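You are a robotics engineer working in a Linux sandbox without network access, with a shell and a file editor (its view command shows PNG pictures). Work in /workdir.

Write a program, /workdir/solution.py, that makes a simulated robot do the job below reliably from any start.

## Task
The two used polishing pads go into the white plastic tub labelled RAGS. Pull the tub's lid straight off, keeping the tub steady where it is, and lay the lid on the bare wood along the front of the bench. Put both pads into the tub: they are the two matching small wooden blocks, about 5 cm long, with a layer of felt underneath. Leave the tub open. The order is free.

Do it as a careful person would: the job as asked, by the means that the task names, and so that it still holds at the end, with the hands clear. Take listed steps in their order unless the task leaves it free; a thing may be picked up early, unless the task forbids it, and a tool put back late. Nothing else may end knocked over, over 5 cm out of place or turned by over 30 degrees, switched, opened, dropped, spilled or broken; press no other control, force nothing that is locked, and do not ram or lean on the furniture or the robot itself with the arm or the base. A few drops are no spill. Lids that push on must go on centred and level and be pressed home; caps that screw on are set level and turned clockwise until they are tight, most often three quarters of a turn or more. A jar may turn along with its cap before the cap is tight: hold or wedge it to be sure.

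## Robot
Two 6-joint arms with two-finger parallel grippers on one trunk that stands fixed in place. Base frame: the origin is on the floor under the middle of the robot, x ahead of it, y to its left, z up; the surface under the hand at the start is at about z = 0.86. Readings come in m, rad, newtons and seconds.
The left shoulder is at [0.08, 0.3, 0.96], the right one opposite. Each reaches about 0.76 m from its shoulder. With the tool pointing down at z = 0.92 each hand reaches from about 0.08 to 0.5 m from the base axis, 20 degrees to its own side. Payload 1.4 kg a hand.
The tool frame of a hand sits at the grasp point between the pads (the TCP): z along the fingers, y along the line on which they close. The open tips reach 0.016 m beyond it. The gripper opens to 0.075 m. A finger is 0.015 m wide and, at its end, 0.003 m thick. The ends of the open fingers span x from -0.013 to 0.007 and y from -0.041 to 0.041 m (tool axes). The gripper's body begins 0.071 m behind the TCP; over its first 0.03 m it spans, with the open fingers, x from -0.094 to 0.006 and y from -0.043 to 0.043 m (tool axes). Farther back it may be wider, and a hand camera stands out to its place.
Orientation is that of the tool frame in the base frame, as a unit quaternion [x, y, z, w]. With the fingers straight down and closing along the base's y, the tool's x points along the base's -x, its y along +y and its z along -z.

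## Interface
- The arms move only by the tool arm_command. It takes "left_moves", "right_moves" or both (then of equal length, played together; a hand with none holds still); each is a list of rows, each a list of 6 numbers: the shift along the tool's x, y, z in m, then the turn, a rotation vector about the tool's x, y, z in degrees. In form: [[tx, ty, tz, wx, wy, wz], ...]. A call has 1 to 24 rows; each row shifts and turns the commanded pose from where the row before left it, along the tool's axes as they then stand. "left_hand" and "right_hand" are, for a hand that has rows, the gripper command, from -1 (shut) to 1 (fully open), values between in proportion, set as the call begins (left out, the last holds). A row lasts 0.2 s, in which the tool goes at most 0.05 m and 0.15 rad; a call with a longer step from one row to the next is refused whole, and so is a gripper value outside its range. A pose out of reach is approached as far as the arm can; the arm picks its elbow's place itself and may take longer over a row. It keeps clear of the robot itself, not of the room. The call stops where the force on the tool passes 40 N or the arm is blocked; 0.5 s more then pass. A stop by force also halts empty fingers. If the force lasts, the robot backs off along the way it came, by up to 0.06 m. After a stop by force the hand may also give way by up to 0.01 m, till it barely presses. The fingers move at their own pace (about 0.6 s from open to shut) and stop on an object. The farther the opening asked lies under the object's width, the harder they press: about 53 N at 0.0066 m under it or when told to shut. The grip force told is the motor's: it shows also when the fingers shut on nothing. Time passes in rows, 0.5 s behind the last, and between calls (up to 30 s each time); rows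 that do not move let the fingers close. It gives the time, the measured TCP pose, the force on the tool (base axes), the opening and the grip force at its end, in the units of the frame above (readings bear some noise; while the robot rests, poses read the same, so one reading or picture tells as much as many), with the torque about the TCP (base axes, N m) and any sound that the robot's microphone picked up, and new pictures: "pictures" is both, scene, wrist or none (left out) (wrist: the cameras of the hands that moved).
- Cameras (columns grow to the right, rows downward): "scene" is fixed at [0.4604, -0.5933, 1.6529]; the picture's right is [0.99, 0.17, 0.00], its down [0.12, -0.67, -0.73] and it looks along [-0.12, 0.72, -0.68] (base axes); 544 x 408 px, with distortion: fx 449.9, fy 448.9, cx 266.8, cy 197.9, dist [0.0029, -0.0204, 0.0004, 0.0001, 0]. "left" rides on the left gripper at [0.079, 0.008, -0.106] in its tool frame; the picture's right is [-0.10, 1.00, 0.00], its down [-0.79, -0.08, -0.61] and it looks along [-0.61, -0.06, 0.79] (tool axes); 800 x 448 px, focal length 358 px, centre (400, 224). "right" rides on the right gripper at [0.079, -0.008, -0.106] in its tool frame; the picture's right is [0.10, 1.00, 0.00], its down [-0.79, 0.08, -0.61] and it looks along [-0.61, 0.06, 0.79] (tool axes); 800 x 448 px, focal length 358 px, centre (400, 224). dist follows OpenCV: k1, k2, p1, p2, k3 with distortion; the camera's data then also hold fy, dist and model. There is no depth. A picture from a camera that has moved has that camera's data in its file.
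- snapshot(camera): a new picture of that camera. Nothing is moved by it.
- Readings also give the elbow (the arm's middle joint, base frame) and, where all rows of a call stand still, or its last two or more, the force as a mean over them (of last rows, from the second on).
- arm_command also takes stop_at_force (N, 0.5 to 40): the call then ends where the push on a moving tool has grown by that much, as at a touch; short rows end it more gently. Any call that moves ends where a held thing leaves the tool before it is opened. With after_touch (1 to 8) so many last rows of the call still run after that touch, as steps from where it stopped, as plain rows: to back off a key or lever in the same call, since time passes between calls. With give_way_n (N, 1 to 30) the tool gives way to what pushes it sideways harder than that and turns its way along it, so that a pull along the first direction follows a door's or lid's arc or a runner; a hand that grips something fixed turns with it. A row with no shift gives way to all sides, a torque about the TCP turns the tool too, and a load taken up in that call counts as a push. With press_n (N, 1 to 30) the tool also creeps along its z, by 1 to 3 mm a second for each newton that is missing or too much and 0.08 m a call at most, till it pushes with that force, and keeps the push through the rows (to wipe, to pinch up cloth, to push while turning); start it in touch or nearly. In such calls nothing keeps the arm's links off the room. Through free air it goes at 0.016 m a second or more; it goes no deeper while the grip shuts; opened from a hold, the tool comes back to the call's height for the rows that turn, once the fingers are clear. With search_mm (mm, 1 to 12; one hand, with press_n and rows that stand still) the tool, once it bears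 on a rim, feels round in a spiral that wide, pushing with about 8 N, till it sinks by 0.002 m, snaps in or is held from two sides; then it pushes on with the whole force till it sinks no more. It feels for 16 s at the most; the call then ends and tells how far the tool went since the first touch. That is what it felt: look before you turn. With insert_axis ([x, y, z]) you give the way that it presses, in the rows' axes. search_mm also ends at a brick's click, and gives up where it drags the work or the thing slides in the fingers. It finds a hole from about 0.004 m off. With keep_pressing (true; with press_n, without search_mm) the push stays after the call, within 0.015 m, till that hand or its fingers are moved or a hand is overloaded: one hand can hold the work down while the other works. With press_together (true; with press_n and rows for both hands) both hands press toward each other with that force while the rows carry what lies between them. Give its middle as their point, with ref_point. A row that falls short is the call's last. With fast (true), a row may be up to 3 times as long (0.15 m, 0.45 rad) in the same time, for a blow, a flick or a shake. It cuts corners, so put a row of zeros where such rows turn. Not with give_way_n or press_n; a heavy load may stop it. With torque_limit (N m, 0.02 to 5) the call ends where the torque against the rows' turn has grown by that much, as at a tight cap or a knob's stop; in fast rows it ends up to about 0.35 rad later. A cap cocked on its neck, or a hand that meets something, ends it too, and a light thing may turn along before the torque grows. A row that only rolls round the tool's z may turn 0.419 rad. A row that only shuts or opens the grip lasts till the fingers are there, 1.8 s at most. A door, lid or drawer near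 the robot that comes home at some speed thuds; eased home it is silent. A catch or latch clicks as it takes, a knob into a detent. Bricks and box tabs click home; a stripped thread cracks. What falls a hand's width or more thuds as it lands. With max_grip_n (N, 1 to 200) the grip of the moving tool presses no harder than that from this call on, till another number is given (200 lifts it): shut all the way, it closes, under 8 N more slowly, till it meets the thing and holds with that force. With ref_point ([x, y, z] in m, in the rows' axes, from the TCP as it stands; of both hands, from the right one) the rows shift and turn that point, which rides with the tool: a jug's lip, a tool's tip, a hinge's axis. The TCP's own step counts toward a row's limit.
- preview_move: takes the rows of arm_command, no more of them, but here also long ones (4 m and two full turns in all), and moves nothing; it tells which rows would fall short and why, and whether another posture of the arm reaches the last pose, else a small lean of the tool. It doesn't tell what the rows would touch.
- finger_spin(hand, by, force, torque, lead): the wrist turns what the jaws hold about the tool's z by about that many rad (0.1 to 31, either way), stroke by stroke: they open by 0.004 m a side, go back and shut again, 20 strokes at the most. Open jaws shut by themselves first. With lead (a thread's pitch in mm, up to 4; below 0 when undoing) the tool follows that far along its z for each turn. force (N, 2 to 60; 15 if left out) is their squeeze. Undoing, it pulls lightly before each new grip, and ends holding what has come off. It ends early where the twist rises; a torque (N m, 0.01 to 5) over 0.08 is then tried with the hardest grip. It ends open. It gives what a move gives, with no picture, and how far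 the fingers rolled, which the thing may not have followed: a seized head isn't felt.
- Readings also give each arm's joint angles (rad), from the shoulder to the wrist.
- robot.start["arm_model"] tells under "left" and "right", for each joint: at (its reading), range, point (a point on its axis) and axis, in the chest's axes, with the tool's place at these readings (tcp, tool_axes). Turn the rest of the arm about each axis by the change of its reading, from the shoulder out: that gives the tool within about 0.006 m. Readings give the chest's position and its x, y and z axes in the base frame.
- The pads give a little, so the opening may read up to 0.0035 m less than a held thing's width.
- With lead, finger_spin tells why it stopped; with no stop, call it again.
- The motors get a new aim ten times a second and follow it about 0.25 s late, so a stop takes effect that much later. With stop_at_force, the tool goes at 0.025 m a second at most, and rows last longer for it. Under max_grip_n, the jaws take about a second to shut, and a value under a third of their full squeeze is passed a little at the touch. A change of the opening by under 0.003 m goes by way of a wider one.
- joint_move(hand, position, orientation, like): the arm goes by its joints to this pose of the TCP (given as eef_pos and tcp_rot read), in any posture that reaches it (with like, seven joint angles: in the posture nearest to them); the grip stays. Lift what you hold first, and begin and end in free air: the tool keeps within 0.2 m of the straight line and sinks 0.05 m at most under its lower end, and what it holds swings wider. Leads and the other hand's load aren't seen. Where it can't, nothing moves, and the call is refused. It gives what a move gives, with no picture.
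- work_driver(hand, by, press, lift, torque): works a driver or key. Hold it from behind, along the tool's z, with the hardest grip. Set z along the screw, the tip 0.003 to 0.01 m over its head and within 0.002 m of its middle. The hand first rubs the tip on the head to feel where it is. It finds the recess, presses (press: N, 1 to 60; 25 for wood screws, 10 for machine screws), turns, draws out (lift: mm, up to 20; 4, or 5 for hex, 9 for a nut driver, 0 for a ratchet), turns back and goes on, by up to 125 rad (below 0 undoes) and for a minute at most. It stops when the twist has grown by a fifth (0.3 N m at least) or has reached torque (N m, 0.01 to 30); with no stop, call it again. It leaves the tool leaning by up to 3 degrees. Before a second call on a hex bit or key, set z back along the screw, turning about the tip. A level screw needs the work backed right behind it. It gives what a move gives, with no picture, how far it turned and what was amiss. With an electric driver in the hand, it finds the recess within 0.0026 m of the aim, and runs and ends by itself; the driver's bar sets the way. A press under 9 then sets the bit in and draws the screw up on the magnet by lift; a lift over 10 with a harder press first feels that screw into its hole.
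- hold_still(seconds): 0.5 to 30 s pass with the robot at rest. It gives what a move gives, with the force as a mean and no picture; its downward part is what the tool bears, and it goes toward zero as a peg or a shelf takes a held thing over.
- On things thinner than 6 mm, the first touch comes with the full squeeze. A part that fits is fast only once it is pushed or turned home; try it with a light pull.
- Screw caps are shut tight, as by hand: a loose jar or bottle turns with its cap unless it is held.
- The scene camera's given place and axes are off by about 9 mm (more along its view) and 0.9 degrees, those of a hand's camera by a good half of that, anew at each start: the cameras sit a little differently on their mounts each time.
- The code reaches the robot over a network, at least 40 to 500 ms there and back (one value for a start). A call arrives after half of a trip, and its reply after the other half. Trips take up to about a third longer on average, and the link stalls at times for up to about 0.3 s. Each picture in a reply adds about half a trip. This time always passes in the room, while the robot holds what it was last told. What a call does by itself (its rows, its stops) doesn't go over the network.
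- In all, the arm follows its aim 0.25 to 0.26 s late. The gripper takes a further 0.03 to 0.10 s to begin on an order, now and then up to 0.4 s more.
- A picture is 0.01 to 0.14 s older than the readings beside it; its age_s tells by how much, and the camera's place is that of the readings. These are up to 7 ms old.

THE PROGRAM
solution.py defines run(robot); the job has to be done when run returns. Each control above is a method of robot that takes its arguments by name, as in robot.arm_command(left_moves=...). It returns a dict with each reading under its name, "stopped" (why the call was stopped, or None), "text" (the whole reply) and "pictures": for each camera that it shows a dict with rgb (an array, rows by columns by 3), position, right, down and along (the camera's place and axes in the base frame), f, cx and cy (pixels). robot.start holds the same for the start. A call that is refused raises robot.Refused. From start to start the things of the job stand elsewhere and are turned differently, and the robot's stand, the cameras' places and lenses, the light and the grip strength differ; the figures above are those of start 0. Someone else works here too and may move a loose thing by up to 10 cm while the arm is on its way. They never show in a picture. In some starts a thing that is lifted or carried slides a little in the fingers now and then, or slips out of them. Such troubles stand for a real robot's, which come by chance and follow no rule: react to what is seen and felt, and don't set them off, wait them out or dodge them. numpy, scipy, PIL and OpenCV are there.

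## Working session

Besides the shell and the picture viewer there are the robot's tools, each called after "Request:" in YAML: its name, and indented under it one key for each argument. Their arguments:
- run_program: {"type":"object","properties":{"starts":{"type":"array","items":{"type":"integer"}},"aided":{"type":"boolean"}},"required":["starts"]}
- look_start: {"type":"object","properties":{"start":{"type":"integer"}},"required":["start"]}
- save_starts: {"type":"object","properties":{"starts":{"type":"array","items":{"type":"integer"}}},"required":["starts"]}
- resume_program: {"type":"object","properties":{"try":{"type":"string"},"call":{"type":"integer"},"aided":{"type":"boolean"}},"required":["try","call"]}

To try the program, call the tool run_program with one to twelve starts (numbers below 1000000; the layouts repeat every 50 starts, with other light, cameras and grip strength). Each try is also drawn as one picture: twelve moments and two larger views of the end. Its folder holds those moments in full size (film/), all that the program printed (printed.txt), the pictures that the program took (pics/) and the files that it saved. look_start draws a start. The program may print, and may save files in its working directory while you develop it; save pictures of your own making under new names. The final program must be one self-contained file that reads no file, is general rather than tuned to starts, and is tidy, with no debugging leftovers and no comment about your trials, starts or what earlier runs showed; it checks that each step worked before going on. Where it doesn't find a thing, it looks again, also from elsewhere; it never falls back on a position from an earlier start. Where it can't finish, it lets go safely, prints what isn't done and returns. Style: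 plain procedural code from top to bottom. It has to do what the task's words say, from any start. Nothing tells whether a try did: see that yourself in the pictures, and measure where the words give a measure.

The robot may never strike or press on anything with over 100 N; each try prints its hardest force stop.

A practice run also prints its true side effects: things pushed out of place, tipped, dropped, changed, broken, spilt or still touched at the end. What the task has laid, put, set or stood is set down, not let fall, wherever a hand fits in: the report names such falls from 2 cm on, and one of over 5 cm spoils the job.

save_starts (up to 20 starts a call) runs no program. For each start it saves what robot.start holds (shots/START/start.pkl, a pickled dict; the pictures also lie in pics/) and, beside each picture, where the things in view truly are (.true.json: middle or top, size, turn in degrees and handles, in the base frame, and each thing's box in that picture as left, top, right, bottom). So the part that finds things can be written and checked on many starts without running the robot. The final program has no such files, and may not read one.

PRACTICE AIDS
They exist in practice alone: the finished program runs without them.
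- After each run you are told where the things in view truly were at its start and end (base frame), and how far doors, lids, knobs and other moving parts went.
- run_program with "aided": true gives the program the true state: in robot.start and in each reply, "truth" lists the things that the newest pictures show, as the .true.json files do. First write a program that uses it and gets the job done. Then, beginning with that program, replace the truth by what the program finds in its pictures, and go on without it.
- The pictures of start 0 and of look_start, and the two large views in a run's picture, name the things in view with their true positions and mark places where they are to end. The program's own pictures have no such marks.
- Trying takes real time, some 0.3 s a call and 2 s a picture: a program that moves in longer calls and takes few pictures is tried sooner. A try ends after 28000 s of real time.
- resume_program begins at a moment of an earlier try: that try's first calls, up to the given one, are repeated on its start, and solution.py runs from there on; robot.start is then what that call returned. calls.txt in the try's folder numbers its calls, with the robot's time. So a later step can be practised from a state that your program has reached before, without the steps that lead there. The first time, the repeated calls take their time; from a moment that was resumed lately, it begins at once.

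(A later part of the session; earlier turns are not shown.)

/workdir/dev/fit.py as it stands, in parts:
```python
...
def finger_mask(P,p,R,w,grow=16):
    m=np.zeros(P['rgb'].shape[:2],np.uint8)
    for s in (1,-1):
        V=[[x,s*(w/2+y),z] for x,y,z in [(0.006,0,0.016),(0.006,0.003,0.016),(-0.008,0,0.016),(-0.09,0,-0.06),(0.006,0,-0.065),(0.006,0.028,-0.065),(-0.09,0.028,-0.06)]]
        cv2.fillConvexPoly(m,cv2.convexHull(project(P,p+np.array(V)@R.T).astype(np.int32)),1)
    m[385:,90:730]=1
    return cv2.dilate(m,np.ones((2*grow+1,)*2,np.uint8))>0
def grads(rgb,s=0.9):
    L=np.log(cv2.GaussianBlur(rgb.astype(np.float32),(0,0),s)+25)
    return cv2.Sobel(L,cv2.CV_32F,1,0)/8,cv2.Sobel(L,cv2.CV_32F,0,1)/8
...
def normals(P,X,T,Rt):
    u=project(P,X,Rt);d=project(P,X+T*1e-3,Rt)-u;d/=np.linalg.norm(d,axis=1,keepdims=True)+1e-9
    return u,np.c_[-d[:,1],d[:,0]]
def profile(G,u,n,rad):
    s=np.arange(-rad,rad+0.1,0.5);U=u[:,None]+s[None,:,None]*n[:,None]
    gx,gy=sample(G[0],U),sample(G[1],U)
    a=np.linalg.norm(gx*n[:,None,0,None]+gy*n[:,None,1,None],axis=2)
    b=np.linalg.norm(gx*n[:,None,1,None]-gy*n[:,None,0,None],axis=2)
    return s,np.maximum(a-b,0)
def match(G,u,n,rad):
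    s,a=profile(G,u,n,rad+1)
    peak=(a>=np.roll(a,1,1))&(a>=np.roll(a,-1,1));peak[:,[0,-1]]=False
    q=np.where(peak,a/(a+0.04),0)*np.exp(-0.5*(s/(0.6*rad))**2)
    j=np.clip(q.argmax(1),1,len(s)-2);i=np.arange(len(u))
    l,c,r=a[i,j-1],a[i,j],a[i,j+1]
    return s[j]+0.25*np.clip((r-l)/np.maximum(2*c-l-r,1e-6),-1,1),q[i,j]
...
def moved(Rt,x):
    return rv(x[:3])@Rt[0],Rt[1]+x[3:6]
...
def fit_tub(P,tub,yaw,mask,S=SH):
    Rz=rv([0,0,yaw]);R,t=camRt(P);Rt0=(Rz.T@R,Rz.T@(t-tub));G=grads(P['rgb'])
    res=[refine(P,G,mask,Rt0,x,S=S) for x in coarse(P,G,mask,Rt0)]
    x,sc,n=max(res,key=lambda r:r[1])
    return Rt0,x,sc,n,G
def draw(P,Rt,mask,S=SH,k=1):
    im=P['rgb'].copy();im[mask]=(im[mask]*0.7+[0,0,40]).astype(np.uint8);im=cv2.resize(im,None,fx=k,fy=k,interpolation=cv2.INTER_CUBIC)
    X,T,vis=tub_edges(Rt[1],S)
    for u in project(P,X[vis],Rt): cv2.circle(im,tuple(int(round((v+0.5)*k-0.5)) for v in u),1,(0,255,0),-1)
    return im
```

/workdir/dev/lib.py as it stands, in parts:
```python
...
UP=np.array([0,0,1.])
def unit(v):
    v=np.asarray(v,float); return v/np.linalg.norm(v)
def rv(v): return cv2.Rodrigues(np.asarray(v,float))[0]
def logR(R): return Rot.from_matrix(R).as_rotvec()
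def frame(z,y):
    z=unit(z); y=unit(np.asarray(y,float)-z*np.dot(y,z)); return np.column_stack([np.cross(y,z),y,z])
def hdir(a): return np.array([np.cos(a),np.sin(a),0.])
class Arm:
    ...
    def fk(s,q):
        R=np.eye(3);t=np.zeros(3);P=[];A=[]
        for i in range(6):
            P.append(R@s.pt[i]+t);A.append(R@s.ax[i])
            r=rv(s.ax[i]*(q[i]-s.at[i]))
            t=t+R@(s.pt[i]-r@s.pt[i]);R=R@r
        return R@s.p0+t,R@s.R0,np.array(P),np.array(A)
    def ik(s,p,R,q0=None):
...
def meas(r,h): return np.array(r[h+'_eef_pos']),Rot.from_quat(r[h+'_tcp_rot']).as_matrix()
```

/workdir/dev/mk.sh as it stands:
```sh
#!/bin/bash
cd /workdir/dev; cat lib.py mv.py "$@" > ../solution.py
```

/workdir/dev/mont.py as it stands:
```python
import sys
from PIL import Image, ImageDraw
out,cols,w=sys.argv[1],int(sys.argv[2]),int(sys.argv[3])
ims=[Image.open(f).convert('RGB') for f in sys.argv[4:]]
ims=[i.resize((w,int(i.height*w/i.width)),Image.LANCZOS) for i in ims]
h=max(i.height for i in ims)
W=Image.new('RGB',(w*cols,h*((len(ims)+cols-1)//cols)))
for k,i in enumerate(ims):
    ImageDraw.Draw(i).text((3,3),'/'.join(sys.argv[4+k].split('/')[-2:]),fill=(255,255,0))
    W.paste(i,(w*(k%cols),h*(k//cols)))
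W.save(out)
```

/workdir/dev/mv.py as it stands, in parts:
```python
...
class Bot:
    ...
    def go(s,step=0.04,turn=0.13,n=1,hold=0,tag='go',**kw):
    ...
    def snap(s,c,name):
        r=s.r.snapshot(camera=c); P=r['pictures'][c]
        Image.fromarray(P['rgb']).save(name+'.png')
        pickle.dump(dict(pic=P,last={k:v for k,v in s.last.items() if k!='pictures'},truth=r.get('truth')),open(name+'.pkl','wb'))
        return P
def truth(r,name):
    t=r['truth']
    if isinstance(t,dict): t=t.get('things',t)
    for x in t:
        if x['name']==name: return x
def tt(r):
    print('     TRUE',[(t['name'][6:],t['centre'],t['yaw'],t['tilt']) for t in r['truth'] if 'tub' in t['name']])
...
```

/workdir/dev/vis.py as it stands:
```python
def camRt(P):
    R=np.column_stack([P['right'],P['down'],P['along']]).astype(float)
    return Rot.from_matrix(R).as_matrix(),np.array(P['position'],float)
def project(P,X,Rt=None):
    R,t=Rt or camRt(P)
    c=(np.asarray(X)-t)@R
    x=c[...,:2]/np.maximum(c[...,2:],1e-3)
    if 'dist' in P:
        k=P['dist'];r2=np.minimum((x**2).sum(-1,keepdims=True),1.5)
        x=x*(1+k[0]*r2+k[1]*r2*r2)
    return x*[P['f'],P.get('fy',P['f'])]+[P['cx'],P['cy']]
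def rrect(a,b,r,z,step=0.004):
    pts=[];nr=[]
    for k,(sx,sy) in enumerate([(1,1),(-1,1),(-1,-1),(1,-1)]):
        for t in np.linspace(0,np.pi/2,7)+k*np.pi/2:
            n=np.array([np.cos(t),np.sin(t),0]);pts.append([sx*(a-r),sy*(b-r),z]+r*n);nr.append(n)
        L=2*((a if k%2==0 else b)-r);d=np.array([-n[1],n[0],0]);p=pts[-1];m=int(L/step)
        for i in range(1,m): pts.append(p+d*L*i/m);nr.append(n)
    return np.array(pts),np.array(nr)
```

View /workdir/m.png

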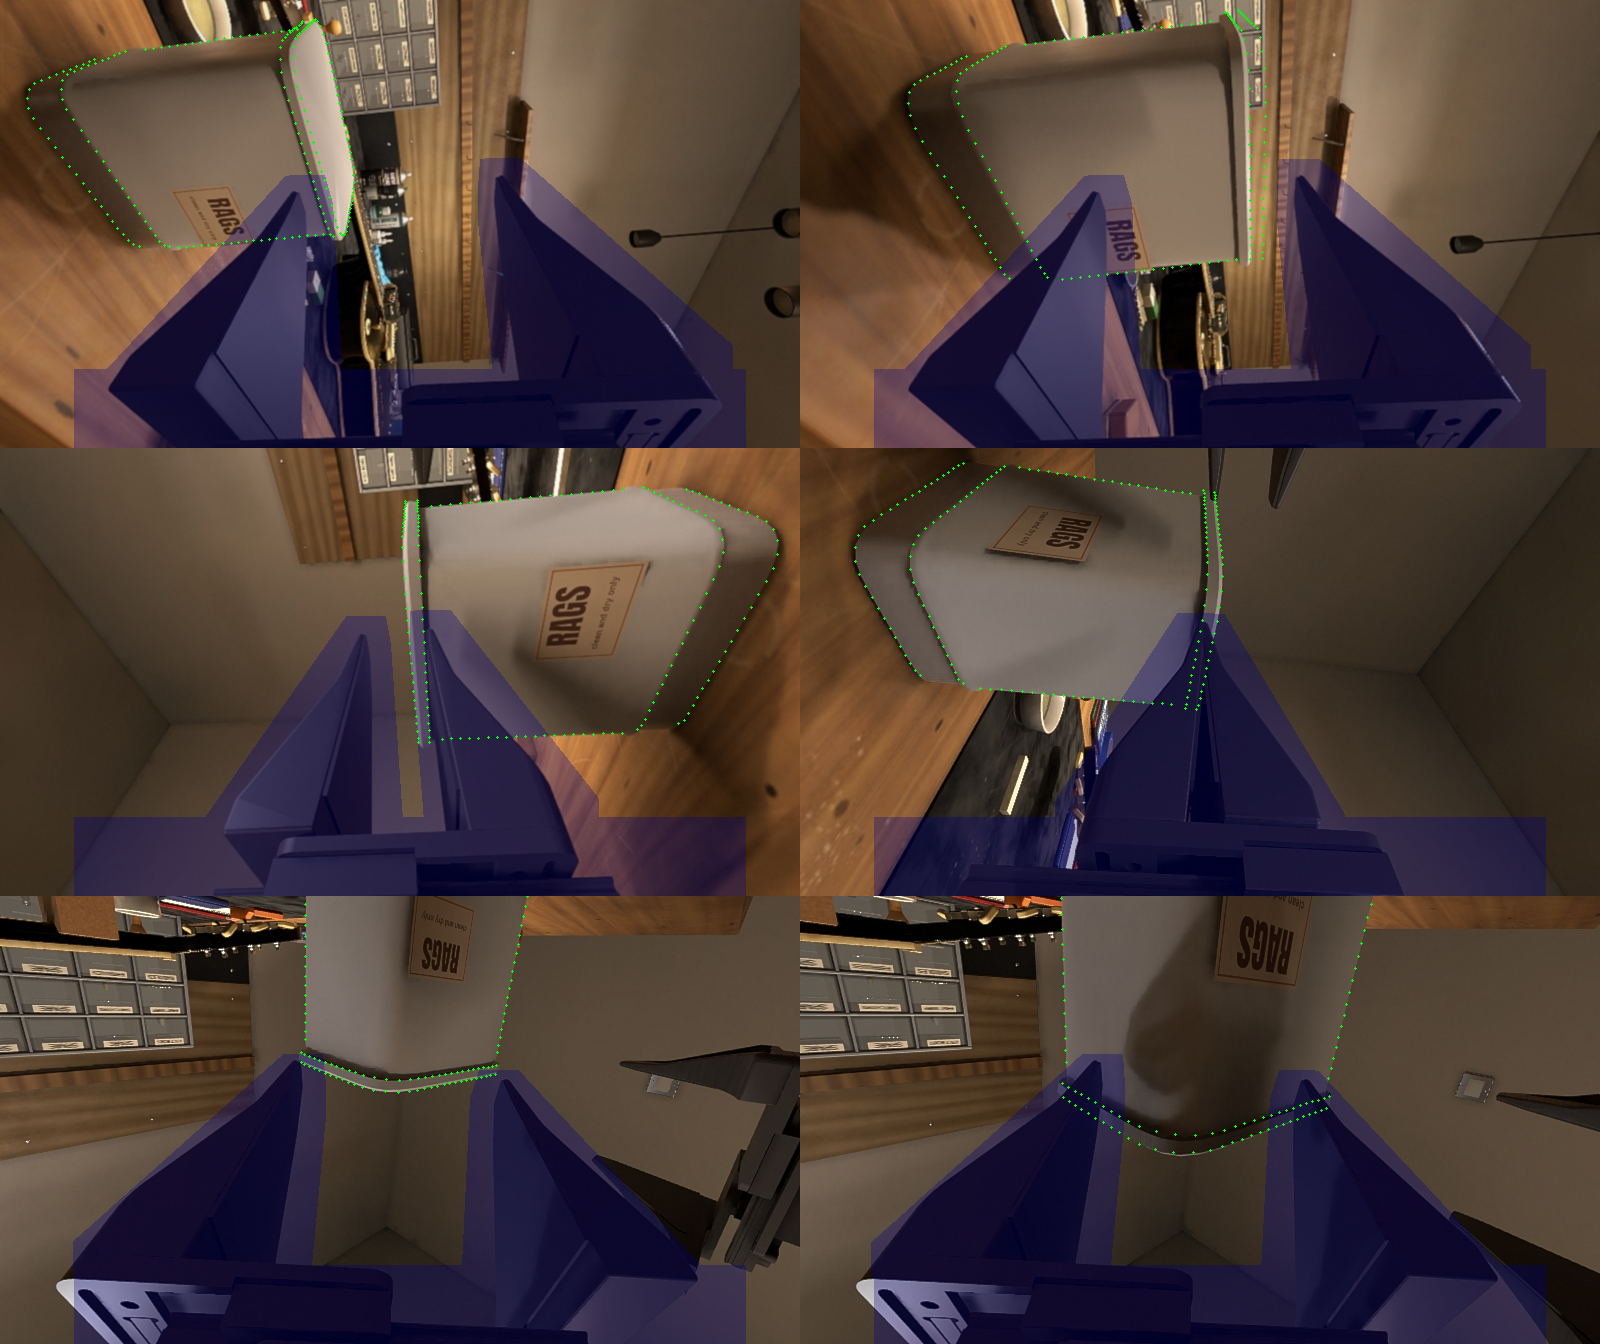

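```bash
cd /workdir/dev; cat > t6.py <<'E'
for f in ('lib','vis','fit'): exec(open(f+'.py').read())
from PIL import Image
out=[];rows={}
for h in ('left','right'):
  acc=[]
  for s in range(30):
    d=pickle.load(open(f'../shots/{s}/start.pkl','rb'));P=d['pictures'][h]
    a=cv2.GaussianBlur(P['rgb'].astype(np.float32),(0,0),0.7)
    red=a[...,0]-a[...,2]
    m=(red<0.5*np.median(red[200:300,370:430])*0.9)&(a[...,0]<0.6*np.median(a[200:300,370:430,0]))
    tips=[]
    for x0,x1 in ((265,330),(470,535)):
        sub=m[140:300,x0:x1].astype(np.uint8);n,lab=cv2.connectedComponents(sub)
        k=np.bincount(lab[-1][lab[-1]>0]).argmax() if (lab[-1]>0).any() else -1
        ys,xs=np.nonzero(lab==k)
        if len(ys): tips.append([x0+xs[ys<=ys.min()+1].mean(),140+ys.min()])
    if len(tips)==2 and min(tips[0][1],tips[1][1])>145: acc.append((s,np.ravel(tips)))
  T=np.array([a[1] for a in acc]);print(h,len(T),T.mean(0),T.std(0))
  j=np.abs(T-T.mean(0)).sum(1).argsort()[:3];print([acc[i] for i in j])
  d=pickle.load(open(f'../shots/{acc[j[0]][0]}/start.pkl','rb'));P=d['pictures'][h]
  im=cv2.resize(P['rgb'][150:330,200:600],None,fx=4,fy=4,interpolation=cv2.INTER_CUBIC)
  im=(255*(im/255.)**0.7).astype(np.uint8)
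  out.append(im)
Image.fromarray(np.vstack(out)).save('../m.png')
E
python3 t6.py
```

```text
left 25 [299.9776 192.96   500.226  185.28  ] [ 9.5813  7.9774 11.1302 33.8591]
[(27, array([296. , 193. , 500.5, 175. ])), (24, array([296.8571, 194.    , 497.6   , 177.    ])), (2, array([296.    , 195.    , 504.1818, 178.    ]))]
right 29 [299.577  174.2759 499.4218 190.8966] [11.2632  8.5133  9.4147  7.9885]
[(9, array([305.5, 172. , 500. , 187. ])), (26, array([293.    , 175.    , 506.6923, 192.    ])), (1, array([293. , 172. , 494.5, 187. ]))]
```

View /workdir/m.png

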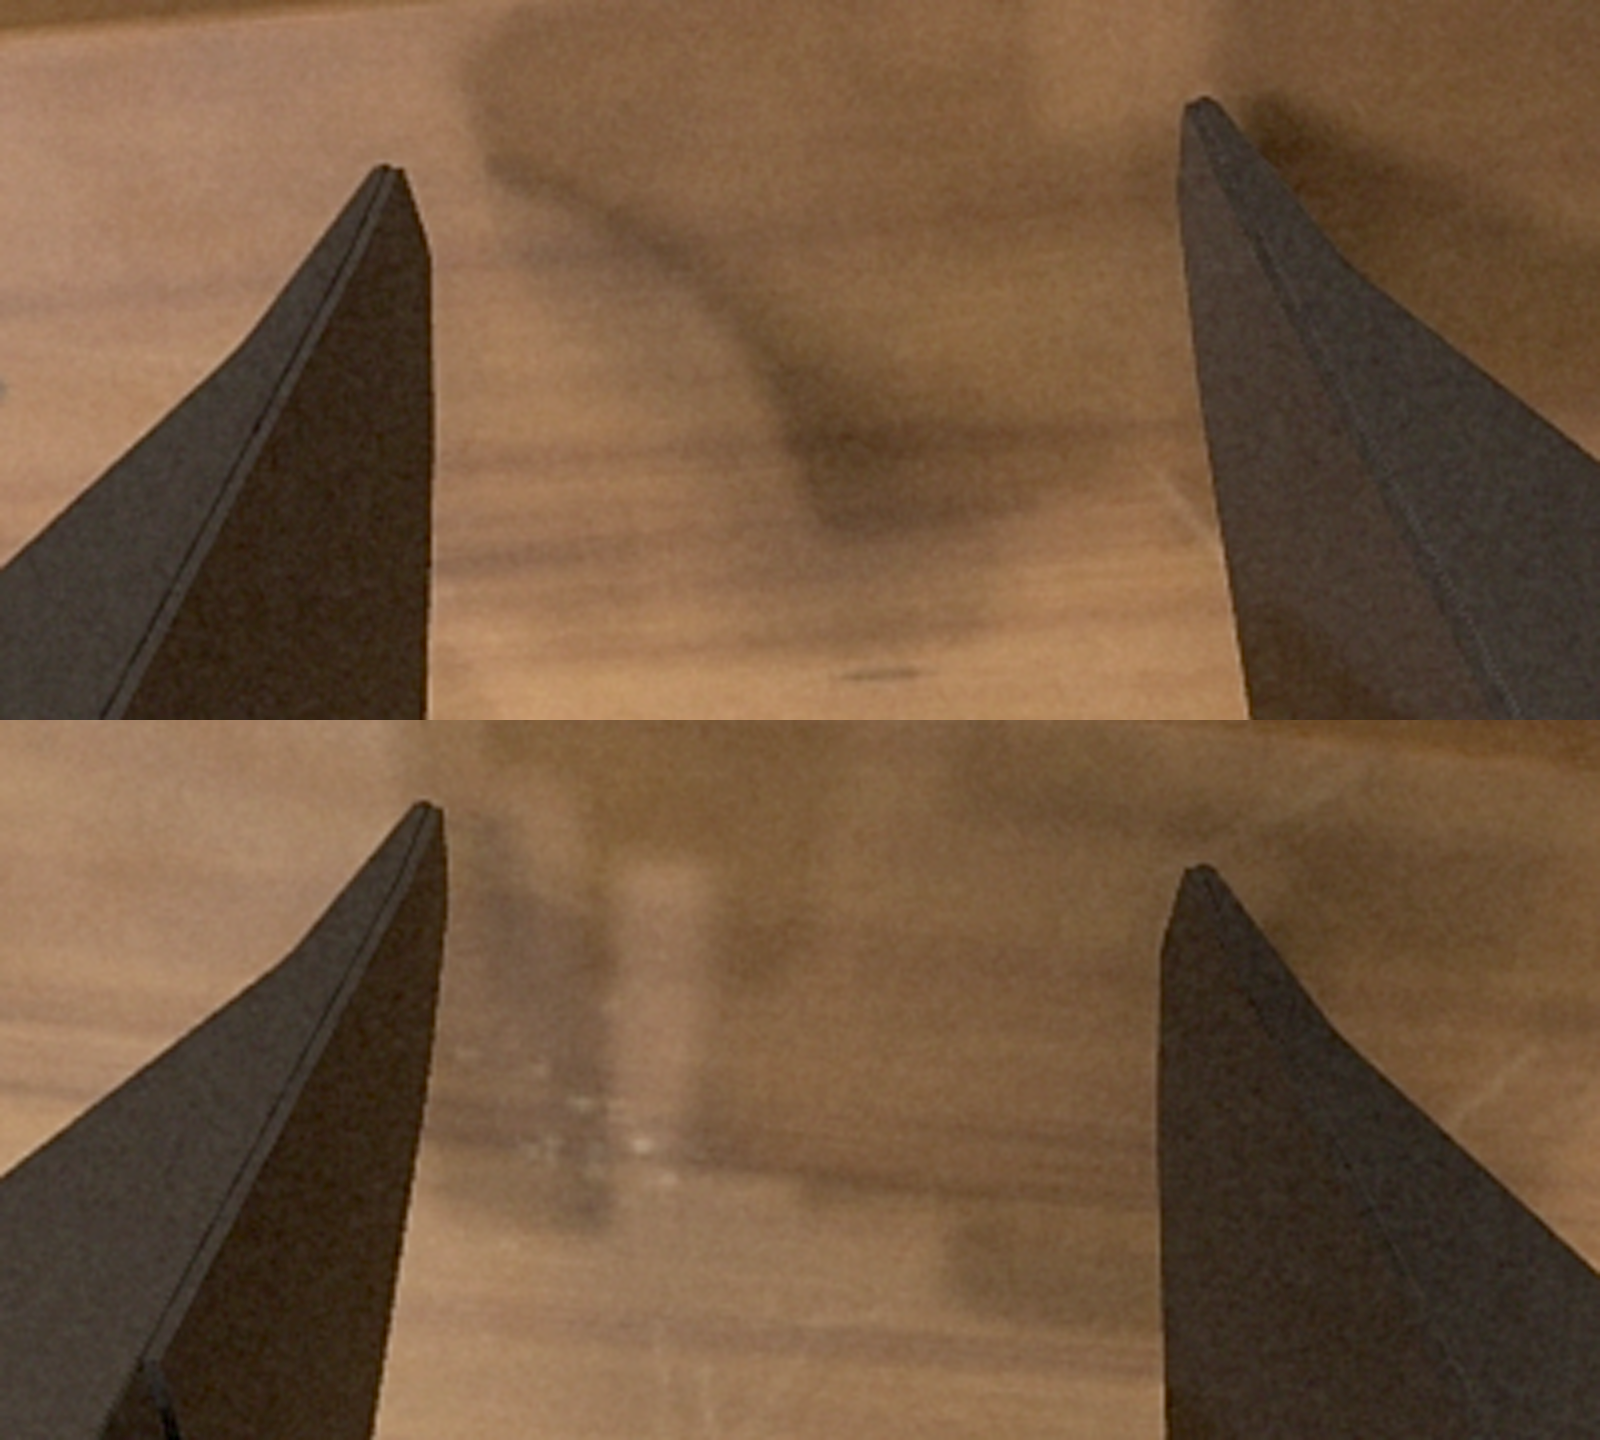

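```bash
cd /workdir/dev; cat > t7.py <<'E'
for f in ('lib','vis','fit'): exec(open(f+'.py').read())
from PIL import Image
from scipy.optimize import least_squares
M={}
for h in ('left','right'):
    Rs=[];ts=[]
    for s in range(30):
        d=pickle.load(open(f'../shots/{s}/start.pkl','rb'));P=d['pictures'][h];p,R=meas(d,h);Rc,t=camRt(P)
        Rs.append(R.T@Rc);ts.append(R.T@(t-p))
    M[h]=(Rot.from_matrix(np.array(Rs)).mean().as_matrix(),np.mean(ts,0));print(h,M[h][1],logR(M[h][0]))
R,t=M['left']
def bp(u,ax,val):
    d=R@[(u[0]+3-400)/357.9,(u[1]-224)/357.9,1];return t+d*(val-t[ax])/d[ax]
V=[bp(u,1,-0.0375) for u in [(306.7,328.7),(308.7,257.5),(307.5,213.7),(300.5,192.5)]]+[bp(u,0,0.005) for u in [(294.5,192),(259.5,237.5),(200,292.5)]]
V=np.array(V);V[:,1]=-V[:,1]-0.0375;print(V)
CN=[8,6,4,2,7,8]
def outline(V,w):
    X=[];T=[]
    for s in (-1,1):
        W=(V+[0,w/2,0])*[1,s,1]
        for a,b,n in zip(W,W[1:],CN):
            X.append(a+(b-a)*((np.arange(n)+0.5)/n)[:,None]);T.append(np.tile(unit(b-a),(n,1)))
    return np.vstack(X),np.vstack(T)
D=[]
def fitone(P,G,Rt0,w):
    X,T=outline(V,w);u,n=normals(P,X,T,Rt0)
    s,a=profile(G,u,n,45);a=cv2.GaussianBlur(a/(a+0.04),(9,1),2)
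    J=np.array([((project(P,X,moved(Rt0,1e-5*e))-u)*n).sum(1)/1e-5 for e in np.eye(6)]).T
    g=np.arange(-0.012,0.0121,0.00075);C=np.array(np.meshgrid(g,g,g)).reshape(3,-1).T
    k=np.clip(np.round((C@J[:,3:].T+45)*2),0,len(s)-1).astype(int)
    sc=a[np.arange(len(u)),k].mean(1);return np.r_[0,0,0,C[sc.argmax()]],sc.max()
for h in ('left','right'):
    for s in range(30):
        d=pickle.load(open(f'../shots/{s}/start.pkl','rb'));P=d['pictures'][h];G=grads(P['rgb'])
        x,sc=fitone(P,G,M[h],0.075)
        if sc>0.35: D.append([P,G,M[h],0.075,x,(h,s)])
        else: print('bad',h,s,sc)
for rad in (4,3,2,2):
    obs=[]
    for P,G,Rt0,w,x,_ in D:
        X,T=outline(V,w);u,n=normals(P,X,T,moved(Rt0,x));d,q=match(G,u,n,rad);obs.append((u+d[:,None]*n,n,np.sqrt(q)))
    def getV(v):
        W=V.copy();W[:4,0]+=v[:4];W[:4,2]+=v[4:8];W[4:,1]+=v[8:11];W[4:,2]+=v[11:14];return W
    def res(v):
        X=outline(getV(v),0.075)[0];o=[v[:14]/0.003]
        for i,(P,G,Rt0,w,_,_) in enumerate(D):
            u,n,q=obs[i];x=v[14+6*i:][:6]
            o.append(((project(P,X,moved(Rt0,x))-u)*n).sum(1)*q*2);o.append(x/([0.007]*3+[0.004]*3))
        return np.concatenate(o)
    r=least_squares(res,np.r_[np.zeros(14),np.concatenate([d[4] for d in D])],loss='soft_l1',x_scale=0.01,max_nfev=4);v=r.x
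    V=getV(v)
    for i,d in enumerate(D): d[4]=v[14+6*i:][:6]
    print(r.fun.std())
print(repr(V))
X=np.array([d[4] for d in D]);print(X.mean(0),X.std(0))
for d in D:
    if d[5][1]==0: print(d[5],d[4])
E
python3 t7.py
```

```text
left [ 0.0794  0.0078 -0.106 ] [-0.496  -0.5473  1.6018]
right [ 0.0793 -0.0079 -0.1062] [-0.5333 -0.4832  1.4154]
[[-0.0312  0.     -0.0228]
 [-0.016   0.      0.0003]
 [-0.0036  0.      0.0135]
 [ 0.0071  0.      0.0131]
 [ 0.005   0.004   0.0173]
 [ 0.005   0.0098 -0.0109]
 [ 0.005   0.0203 -0.0349]]
1.3223319416433077
1.0677505774554223
0.6949837138074926
0.6182617203626943
array([[-0.0335,  0.    , -0.0212],
       [-0.0194,  0.    ,  0.0009],
       [-0.0071,  0.    ,  0.0146],
       [ 0.0047,  0.    ,  0.0155],
       [ 0.005 ,  0.0021,  0.0127],
       [ 0.005 ,  0.0068, -0.0134],
       [ 0.005 ,  0.016 , -0.0357]])
[-0.0015  0.0005 -0.0016 -0.0029 -0.0002 -0.0002] [0.0059 0.0049 0.0048 0.0044 0.0033 0.0057]
('left', 0) [ 0.0068  0.0002  0.0005 -0.0052  0.0019  0.0045]
('right', 0) [-0.0008  0.0011 -0.0062 -0.0094 -0.0001  0.0047]
```

```bash
cd /workdir/dev; sed -i '1s/.*/SH=dict(lr=0.022,lz=0.150,lt=0.157,ba=0.0628,bb=0.0452,br=0.012,ra=0.0646,rb=0.0462,rr=0.0178,rz=0.0232,fa=0.0622,fb=0.0452,fr=0.018)/' fit.py; cat >> fit.py <<'E'
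FV=np.array([[-0.0306,0,-0.021],[-0.0165,0,0.0011],[-0.0042,0,0.0148],[0.0076,0,0.0157],[0.0079,0.0021,0.0129],[0.0079,0.0068,-0.0132],[0.0079,0.016,-0.0355]])
TIP=np.array([0.002,0,0.0155])
def outline(w):
    X=[];T=[]
    for s in (-1,1):
        W=(FV+[0,w/2,0])*[1,s,1]
        for a,b,n in zip(W,W[1:],[8,6,4,2,7,8]):
            X.append(a+(b-a)*((np.arange(n)+0.5)/n)[:,None]);T.append(np.tile(unit(b-a),(n,1)))
    return np.vstack(X),np.vstack(T)
def calib_mount(r,h):
    P=r['pictures'][h];p,R=meas(r,h);Rc,t=camRt(P);Rt0=(R.T@Rc,R.T@(t-p));G=grads(P['rgb'])
    X,T=outline(r[h+'_gripper_width']);u,n=normals(P,X,T,Rt0)
    s,a=profile(G,u,n,50);a=cv2.GaussianBlur(a/(a+0.04),(9,1),2)
    J=np.array([((project(P,X,moved(Rt0,1e-5*e))-u)*n).sum(1)/1e-5 for e in np.eye(6)]).T
    g=np.arange(-0.015,0.0151,0.00075);C=np.array(np.meshgrid(g,g,g)).reshape(3,-1).T
    k=np.clip(np.round((C@J[:,3:].T+50)*2),0,len(s)-1).astype(int)
    x=np.r_[0,0,0,C[a[np.arange(len(u)),k].mean(1).argmax()]]
    W=np.diag([1/0.007**2]*3+[1/0.005**2]*3)*0.25
    for rad in (4,3,2,2):
        u,n=normals(P,X,T,moved(Rt0,x));d,q=match(G,u,n,rad)
        x+=np.linalg.solve(J.T@(J*q[:,None])+W,J.T@(q*d)-W@x)
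    return moved(Rt0,x),q.mean(),x
KJ=np.array([80,80,80,10,10,10.])
def push_cmd(A,q,f,m=np.zeros(3)):
    p,R,P,ax=A.fk(q);tip=p+R@TIP
    return A.fk(q+(np.cross(ax,tip-P)@f+ax@m)/KJ)[:2]
E
cat > e6.py <<'E'
def run(robot):
    B=Bot(robot)
    st=pickle.load(open('/workdir/shots/0/start.pkl','rb'))
    A={h:Arm(st,h) for h in ('left','right')}
    M={h:calib_mount(st,h) for h in A};print([m[1:] for m in M.values()])
    c=np.array([0.524,0.17,0]); yaw=np.radians(2)
    n1=hdir(yaw);n2=hdir(yaw+np.pi/2)
    corner=c-n1*0.045-n2*0.063
    RA=frame(n1,-UP); RB=frame(hdir(np.radians(85)),UP)
    a=corner+n2*0.02+UP*1.0135; b=corner+n1*0.02+UP*0.995
    B.cmd={'left':(a-RA[:,2]*0.04,RA),'right':(b-RB[:,2]*0.04,RB)}
    cnt=[0]
    def S():
        r=robot.snapshot(camera='scene'); tt(r); return r
    def locate(h):
        cnt[0]+=1
        P=B.snap(h,f'v{cnt[0]}');p,R=meas(B.last,h)
        mask=finger_mask(P,p,R,B.last[h+'_gripper_width'])
        tub=c+UP*0.86;y=yaw+np.pi/2
        Rt0,x,sc,N,G=fit_tub(P,tub,y,mask);Rt=moved(Rt0,x);Rz=rv([0,0,y])
        Image.fromarray(draw(P,Rt,mask)).save(f'o{cnt[0]}.png')
        Rw=Rz@Rt[0]@M[h][0][0].T;pw=Rz@Rt[1]+tub-Rw@M[h][0][1]
        print('  locate',h,sc,N,(pw-p)*1000,np.degrees(logR(Rw@R.T)))
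        return pw-p,Rw@R.T
    def reach(h,tip,Rd,e,n=3,**kw):
        R=e[1].T@Rd;p=tip-Rd@TIP-e[0]
        for i in range(n):
            pm,Rm=meas(B.last,h)
            if np.linalg.norm(p-pm)<0.0012: break
            B.go(**{h:(B.cmd[h][0]+p-pm,R@Rm.T@B.cmd[h][1])},step=0.005,hold=2,**kw)
    B.hands=['right'];e=locate('right');reach('right',b-n2*0.012,RB,e);eb=locate('right');reach('right',b-n2*0.008,RB,eb)
    B.hands=['left'];e=locate('left');reach('left',a-n1*0.012,RA,e);e=locate('left');reach('left',a-n1*0.008,RA,e);reach('left',a+n1*0.001,RA,e,n=1)
    S()
    B.go(left=(None,None),left_hand=-1,hold=4);S()
    B.hands=['right'];reach('right',b+n2*0.002,RB,eb,n=1);S()
    B.hands=['left','right']
    B.snap('left','pa');B.snap('right','pb')
    q={h:A[h].ik(*meas(B.last,h),np.delete(B.last[h+'_joint angles'],2))[0] for h in A}
    for N,F in [(4,0),(8,0),(10,3),(12,5),(14,7),(16,9),(18,11),(20,13),(22,15)]:
        f=n2*N-UP*F
        print('N,F',N,F)
        r=B.go(left=push_cmd(A['left'],q['left'],-f,-np.cross(b-a,f)),right=push_cmd(A['right'],q['right'],f),n=4,hold=2,step=0.005)
        print([l for l in r['text'].split('\n') if 'sound' in l or 'mean' in l])
        t=S();B.snap('right',f'p{N}')
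        if r['stopped'] or truth(t,'white tub lid')['centre'][2]>1.03: break
E
./mk.sh vis.py fit.py e6.py
```

```text
(no output)
```

Request:
resume_program:
  try: "008_start0"
  call: 12
  aided: true

```text
start 0: the program ran to its end; ended at 55 s after 38 calls; force stops 0; side effects: rag tub is still touched; rag tub/cap is still touched; picture: runs/009_start0/film.png
truly, at the start (base frame, m): white tub middle [0.524, 0.17, 0.935], turned -88.0 degrees; felt oil pad middle [0.523, -0.16, 0.874], turned 135.0 degrees; felt wax pad middle [0.426, -0.061, 0.874], turned 110.0 degrees; white tub lid middle [0.524, 0.17, 1.014], turned -88.0 degrees; oil dish middle [0.695, 0.23, 0.874], turned -90.0 degrees; sanding block middle [0.715, 0.32, 0.878], turned -2.0 degrees; guitar bridge middle [0.695, -0.165, 0.869], turned -10.0 degrees; green buffing compound bar middle [0.753, -0.218, 0.871], turned -84.0 degrees; bone nut blank middle [0.735, 0.145, 0.866], turned -82.0 degrees; steel screw dish middle [0.695, -0.065, 0.872], turned -90.0 degrees; practice fingerboard middle [0.745, 0.515, 0.875], turned -90.0 degrees; D tuning key middle [0.799, 0.215, 0.905], turned to -0.0 degrees (shut 0.0, open 360.0); A tuning key middle [0.799, 0.18, 0.914], turned to -0.0 degrees (shut 0.0, open 360.0); fret hammer middle [0.775, 0.425, 0.87], turned 0.0 degrees; low E tuning key middle [0.799, 0.145, 0.922], turned to -0.0 degrees (shut 0.0, open 360.0); old toothbrush middle [0.765, -0.07, 0.871], turned -88.0 degrees
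truly, at the end (base frame, m): white tub middle [0.527, 0.176, 0.935], turned -84.0 degrees; felt oil pad middle [0.523, -0.16, 0.874], turned 135.0 degrees; felt wax pad middle [0.426, -0.061, 0.874], turned 110.0 degrees; white tub lid middle [0.527, 0.176, 1.014], turned -84.0 degrees; oil dish middle [0.695, 0.23, 0.874], turned -90.0 degrees; bone nut blank middle [0.735, 0.145, 0.866], turned -82.0 degrees; steel screw dish middle [0.695, -0.065, 0.872], turned -90.0 degrees; low E tuning key middle [0.799, 0.145, 0.922], turned to -0.0 degrees (shut 0.0, open 360.0); A tuning key middle [0.799, 0.18, 0.914], turned to -0.0 degrees (shut 0.0, open 360.0); old toothbrush middle [0.765, -0.07, 0.871], turned -88.0 degrees; sanding block middle [0.715, 0.32, 0.878], turned -2.0 degrees; D tuning key middle [0.799, 0.215, 0.905], turned to -0.0 degrees (shut 0.0, open 360.0); guitar bridge middle [0.695, -0.165, 0.869], turned -10.0 degrees; cork neck rest middle [0.849, 0.025, 0.905], turned -90.0 degrees; high E tuning key middle [0.899, 0.145, 0.922], turned to 0.0 degrees (shut 0.0, open 360.0); green buffing compound bar middle [0.753, -0.218, 0.871], turned -84.0 degrees
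truly, parts that move: D tuning key turns from 0 (shut) to 360 (open) degrees: -0 at the start, -0 to -0 on the way, -0 at the end; A tuning key turns from 0 (shut) to 360 (open) degrees: -0 at the start, -0 to -0 on the way, -0 at the end; low E tuning key turns from 0 (shut) to 360 (open) degrees: -0 at the start, -0 to -0 on the way, -0 at the end; high E tuning key turns from 0 (shut) to 360 (open) degrees: 0 at the start, 0 to 0 on the way, 0 at the end
-3.0909] dR=[0.6 0.2 5.1] F=[0.4, 1.9, -3.1] T=[0.0, -0.12, 0.23] w=0.0058 g=52.8
   right p=[0.5164 0.094  0.9897] dp=[  7.3111 -10.4766  -0.3487] dR=[-0.   0.1 -0.8] F=[0.2, -3.1, -0.2] T=[0.02, -0.04, 0.07] w=0.0 g=40.6
['left_mean force: [0.59, 0.84, -2.76]', 'right_mean force: [-1.2, -4.61, 0.02]']
     TRUE [('tub', [0.527, 0.172, 0.935], -86.0, 0), ('tub lid', [0.528, 0.172, 1.014], -86.0, 0)]
N,F 8 0
[go] t=44.9 stop=None
   left p=[0.4716 0.1233 1.0111] dp=[13.9823 41.0511 -6.2518] dR=[ 1.2  0.7 10.7] F=[0.0, 7.0, -2.0] T=[0.06, -0.11, 0.16] w=0.0058 g=53.3
   right p=[0.5158 0.0946 0.9896] dp=[ 14.3916 -20.8037  -1.0075] dR=[-0.1  0.3 -1.6] F=[2.9, -6.9, 0.2] T=[0.0, 0.04, 0.08] w=0.0 g=40.5
['left_mean force: [0.43, 7.23, -1.9]', 'right_mean force: [4.27, -5.87, -0.09]']
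     TRUE [('tub', [0.527, 0.172, 0.935], -86.0, 0), ('tub lid', [0.528, 0.172, 1.014], -86.0, 0)]
N,F 10 3
[go] t=48.2 stop=None
   left p=[0.4717 0.1229 1.0126] dp=[ 19.0191  51.5099 -41.9999] dR=[ 5.3  6.8 13.5] F=[-0.5, 7.7, -5.3] T=[0.06, -0.1, 0.31] w=0.0058 g=52.7
   right p=[0.5151 0.0954 0.9885] dp=[ 18.6255 -24.7209  19.1197] dR=[ 1.6 -2.4 -1.7] F=[-2.1, -9.6, 3.6] T=[0.04, 0.04, 0.02] w=0.0 g=40.4
['left_mean force: [-0.54, 8.36, -7.3]', 'right_mean force: [-1.89, -10.16, 2.78]']
     TRUE [('tub', [0.527, 0.172, 0.935], -86.0, 1), ('tub lid', [0.528, 0.172, 1.014], -86.0, 1)]
N,F 12 5
[go] t=51.1 stop=None
   left p=[0.4713 0.1222 1.0137] dp=[ 26.061   60.1631 -66.2003] dR=[ 7.7 11.  16.5] F=[-0.6, 10.6, -4.6] T=[0.23, 0.19, 0.37] w=0.0058 g=52.8
   right p=[0.5147 0.0959 0.9883] dp=[ 23.3711 -28.8312  33.0306] dR=[ 2.9 -4.2 -2.1] F=[0.3, -10.6, 5.1] T=[0.01, 0.07, 0.06] w=0.0 g=40.9
['left_mean force: [-0.99, 11.04, -3.93]', 'right_mean force: [-0.16, -11.5, 6.01]']
     TRUE [('tub', [0.526, 0.173, 0.936], -85.0, 1), ('tub lid', [0.527, 0.172, 1.014], -85.0, 1)]
N,F 14 7
[go] t=54.7 stop=stopped in row 8 (left hand): the arm was blocked (hand on something outside); the commanded pose is now the measured one
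   left p=[0.4737 0.1301 1.0099] dp=[ 37.8844  76.0945 -94.9582] dR=[11.  16.  22.1] F=[0.3, -0.1, 0.0] T=[0.12, 0.11, 0.09] w=0.0058 g=52.7
   right p=[0.513  0.0968 0.9917] dp=[ 27.2589 -32.2454  50.5629] dR=[ 4.9 -6.4 -1.6] F=[1.4, 1.1, -0.5] T=[0.06, -0.05, 0.06] w=0.0 g=40.9
['left_mean force: [-3.13, 13.73, -5.88]', 'right_mean force: [-3.39, -15.04, 6.97]']
     TRUE [('tub', [0.527, 0.176, 0.935], -84.0, 0), ('tub lid', [0.527, 0.176, 1.014], -84.0, 0)]
```

```bash
cd /workdir/runs/009_start0; cat printed.txt; cat calls.txt | tr '\n' ';'; python3 /workdir/dev/mont.py /workdir/m.png 2 800 o2.png o4.png pa.png pb.png $(ls -tr p[0-9]*.png | tail -2)
```

```text
[(np.float64(0.7844915194444058), array([ 0.0069, -0.0008, -0.0002, -0.0023,  0.0013,  0.0053])), (np.float64(0.8650218584600957), array([-0.0007,  0.0003, -0.007 , -0.0062, -0.0003,  0.0053]))]
  locate right 0.6582464381807415 134 [-15.0876  -6.1961   7.6445] [ 0.9141 -1.6979 -0.438 ]
[go] t=16.1 stop=None
   right p=[0.5187 0.0857 0.987 ] dp=[ 0.1106 -2.5721  3.6445] dR=[ 0.2 -0.3 -0.1] F=[-3.0, -1.6, 1.2] T=[-0.03, 0.04, -0.01] w=0.0 g=40.5
[go] t=17.4 stop=None
   right p=[0.5186 0.0857 0.9873] dp=[ 1.3489 -1.6261  3.589 ] dR=[ 0.   0.  -0.2] F=[0.5, -0.5, 0.5] T=[-0.01, 0.03, 0.05] w=0.0 g=40.1
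[go] t=18.6 stop=None
   right p=[0.5173 0.0849 0.9862] dp=[ 1.2871 -1.48    2.4335] dR=[-0.   0.1 -0.1] F=[1.8, 0.3, -0.7] T=[0.05, -0.02, 0.02] w=0.0 g=40.7
  locate right 0.6281467651706589 134 [-13.9949  -5.9643   6.602 ] [ 1.213  -1.6965 -0.6366]
[go] t=21.0 stop=None
   right p=[0.5155 0.088  0.9861] dp=[ 0.6577 -1.9998  0.1355] dR=[ 0.2  0.2 -0.1] F=[0.6, 0.8, -0.4] T=[-0.02, -0.02, 0.05] w=0.0 g=40.2
[go] t=22.3 stop=None
   right p=[0.5154 0.0879 0.9828] dp=[-0.0717 -2.6196 -5.4625] dR=[-0.2  0.7 -0.2] F=[-0.5, -0.4, -0.5] T=[0.04, 0.0, 0.03] w=0.0 g=40.5
[go] t=23.7 stop=None
   right p=[0.5163 0.0887 0.9858] dp=[ 0.0988 -2.4393 -8.0604] dR=[-0.4  1.1 -0.1] F=[-2.8, -1.5, -1.5] T=[-0.05, -0.01, 0.04] w=0.0 g=40.9
  locate left 0.6077446563303598 137 [-9.9672  0.0676  3.4357] [ 0.1642 -1.4733  0.772 ]
[go] t=26.9 stop=None
   left p=[0.462  0.1261 1.008 ] dp=[-2.5947 -0.1869 -0.2643] dR=[-0.1 -0.3  0.3] F=[-4.6, 1.2, 1.5] T=[0.05, 0.04, 0.06] w=0.0227 g=0.1
[go] t=28.2 stop=None
   left p=[0.4639 0.1259 1.0049] dp=[-1.637  -0.7141 -5.4287] dR=[ 0.5  0.5 -0.1] F=[-1.2, -0.8, -2.2] T=[0.0, -0.07, 0.04] w=0.0227 g=0.0
[go] t=29.6 stop=None
   left p=[0.4634 0.1267 1.0102] dp=[-1.1793 -0.4414 -5.293 ] dR=[ 0.8  0.7 -0.2] F=[-0.4, 0.1, -2.4] T=[-0.02, -0.01, 0.01] w=0.0227 g=0.1
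  locate left 0.6112089316586806 138 [-8.5132  0.1928  3.5329] [ 0.2043 -1.1267  0.6882]
[go] t=32.1 stop=None
   left p=[0.4652 0.1266 1.015 ] dp=[-1.4651 -0.2829 -0.2601] dR=[ 0.4  0.2 -0.1] F=[-1.5, 1.2, 1.8] T=[0.04, 0.04, 0.0] w=0.0227 g=0.1
[go] t=33.5 stop=None
   left p=[0.4665 0.1268 1.0103] dp=[-0.4508  0.0755  0.0728] dR=[ 0.2 -0.   0.1] F=[-0.8, 0.2, 1.2] T=[-0.01, 0.01, 0.04] w=0.0227 g=0.1
[go] t=35.0 stop=None
   left p=[0.4719 0.1263 1.0113] dp=[-3.0311 -0.3801  1.4058] dR=[-0.1 -0.4  0.1] F=[-3.8, 0.5, 1.2] T=[-0.03, -0.02, 0.07] w=0.0227 g=0.0
     TRUE [('tub', [0.526, 0.17, 0.935], -87.0, 0), ('tub lid', [0.526, 0.17, 1.014], -87.0, 0)]
[go] t=37.4 stop=None
   left p=[0.4725 0.1259 1.0105] dp=[-2.4311 -0.7801  0.6058] dR=[-0.1 -0.2 -0. ] F=[-1.4, 0.3, 0.2] T=[-0.01, -0.09, 0.02] w=0.0058 g=52.9
     TRUE [('tub', [0.527, 0.169, 0.935], -86.0, 0), ('tub lid', [0.527, 0.17, 1.014], -86.0, 0)]
[go] t=39.1 stop=None
   right p=[0.5165 0.0934 0.9895] dp=[ 1.2184 -6.753  -4.4584] dR=[-0.4  0.8 -0.3] F=[-3.9, -3.5, -0.7] T=[0.04, 0.01, 0.05] w=0.0 g=40.7
     TRUE [('tub', [0.527, 0.172, 0.935], -86.0, 0), ('tub lid', [0.527, 0.172, 1.014], -86.0, 0)]
N,F 4 0
[go] t=42.2 stop=None
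   left p=[0.4723 0.1249 1.0109] dp=[ 5.9478 20.293  -3.0909] dR=[0.6 0.2 5.1] F=[0.4, 1.9, -3.1] T=[0.0, -0.12, 0.23] w=0.0058 g=52.8
   right p=[0.5164 0.094  0.9897] dp=[  7.3111 -10.4766  -0.3487] dR=[-0.   0.1 -0.8] F=[0.2, -3.1, -0.2] T=[0.02, -0.04, 0.07] w=0.0 g=40.6
['left_mean force: [0.59, 0.84, -2.76]', 'right_mean force: [-1.2, -4.61, 0.02]']
     TRUE [('tub', [0.527, 0.172, 0.935], -86.0, 0), ('tub lid', [0.528, 0.172, 1.014], -86.0, 0)]
N,F 8 0
[go] t=44.9 stop=None
   left p=[0.4716 0.1233 1.0111] dp=[13.9823 41.0511 -6.2518] dR=[ 1.2  0.7 10.7] F=[0.0, 7.0, -2.0] T=[0.06, -0.11, 0.16] w=0.0058 g=53.3
   right p=[0.5158 0.0946 0.9896] dp=[ 14.3916 -20.8037  -1.0075] dR=[-0.1  0.3 -1.6] F=[2.9, -6.9, 0.2] T=[0.0, 0.04, 0.08] w=0.0 g=40.5
['left_mean force: [0.43, 7.23, -1.9]', 'right_mean force: [4.27, -5.87, -0.09]']
     TRUE [('tub', [0.527, 0.172, 0.935], -86.0, 0), ('tub lid', [0.528, 0.172, 1.014], -86.0, 0)]
N,F 10 3
[go] t=48.2 stop=None
   left p=[0.4717 0.1229 1.0126] dp=[ 19.0191  51.5099 -41.9999] dR=[ 5.3  6.8 13.5] F=[-0.5, 7.7, -5.3] T=[0.06, -0.1, 0.31] w=0.0058 g=52.7
   right p=[0.5151 0.0954 0.9885] dp=[ 18.6255 -24.7209  19.1197] dR=[ 1.6 -2.4 -1.7] F=[-2.1, -9.6, 3.6] T=[0.04, 0.04, 0.02] w=0.0 g=40.4
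['left_mean force: [-0.54, 8.36, -7.3]', 'right_mean force: [-1.89, -10.16, 2.78]']
     TRUE [('tub', [0.527, 0.172, 0.935], -86.0, 1), ('tub lid', [0.528, 0.172, 1.014], -86.0, 1)]
N,F 12 5
[go] t=51.1 stop=None
   left p=[0.4713 0.1222 1.0137] dp=[ 26.061   60.1631 -66.2003] dR=[ 7.7 11.  16.5] F=[-0.6, 10.6, -4.6] T=[0.23, 0.19, 0.37] w=0.0058 g=52.8
   right p=[0.5147 0.0959 0.9883] dp=[ 23.3711 -28.8312  33.0306] dR=[ 2.9 -4.2 -2.1] F=[0.3, -10.6, 5.1] T=[0.01, 0.07, 0.06] w=0.0 g=40.9
['left_mean force: [-0.99, 11.04, -3.93]', 'right_mean force: [-0.16, -11.5, 6.01]']
     TRUE [('tub', [0.526, 0.173, 0.936], -85.0, 1), ('tub lid', [0.527, 0.172, 1.014], -85.0, 1)]
N,F 14 7
[go] t=54.7 stop=stopped in row 8 (left hand): the arm was blocked (hand on something outside); the commanded pose is now the measured one
   left p=[0.4737 0.1301 1.0099] dp=[ 37.8844  76.0945 -94.9582] dR=[11.  16.  22.1] F=[0.3, -0.1, 0.0] T=[0.12, 0.11, 0.09] w=0.0058 g=52.7
   right p=[0.513  0.0968 0.9917] dp=[ 27.2589 -32.2454  50.5629] dR=[ 4.9 -6.4 -1.6] F=[1.4, 1.1, -0.5] T=[0.06, -0.05, 0.06] w=0.0 g=40.9
['left_mean force: [-3.13, 13.73, -5.88]', 'right_mean force: [-3.39, -15.04, 6.97]']
     TRUE [('tub', [0.527, 0.176, 0.935], -84.0, 0), ('tub lid', [0.527, 0.176, 1.014], -84.0, 0)]
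1 1.4 s arm_command;2 2.9 s joint_move;3 3.0 s snapshot;4 5.0 s arm_command;5 5.1 s snapshot;6 5.6 s snapshot;7 7.2 s joint_move;8 9.3 s arm_command;9 9.4 s snapshot;10 9.9 s snapshot;11 10.3 s snapshot;12 12.4 s arm_command;13 12.7 s snapshot;14 16.1 s arm_command;15 17.4 s arm_command;16 18.6 s arm_command;17 18.8 s snapshot;18 21.0 s arm_command;19 22.3 s arm_command;20 23.7 s arm_command;21 23.9 s snapshot;22 26.9 s arm_command;23 28.2 s arm_command;24 29.6 s arm_command;25 29.8 s snapshot;26 32.1 s arm_command;27 33.5 s arm_command;28 35.0 s arm_command;29 35.1 s snapshot;30 37.4 s arm_command;31 37.6 s snapshot;32 39.1 s arm_command;33 39.2 s snapshot;34 39.4 s snapshot;35 39.9 s snapshot;36 42.2 s arm_command;37 42.4 s snapshot;38 42.6 s snapshot;39 44.9 s arm_command;40 45.1 s snapshot;41 45.3 s snapshot;42 48.2 s arm_command;43 48.4 s snapshot;44 48.6 s snapshot;45 51.1 s arm_command;46 51.4 s snapshot;47 51.6 s snapshot;48 54.7 s arm_command;49 54.8 s snapshot;50 55.0 s snapshot;
```

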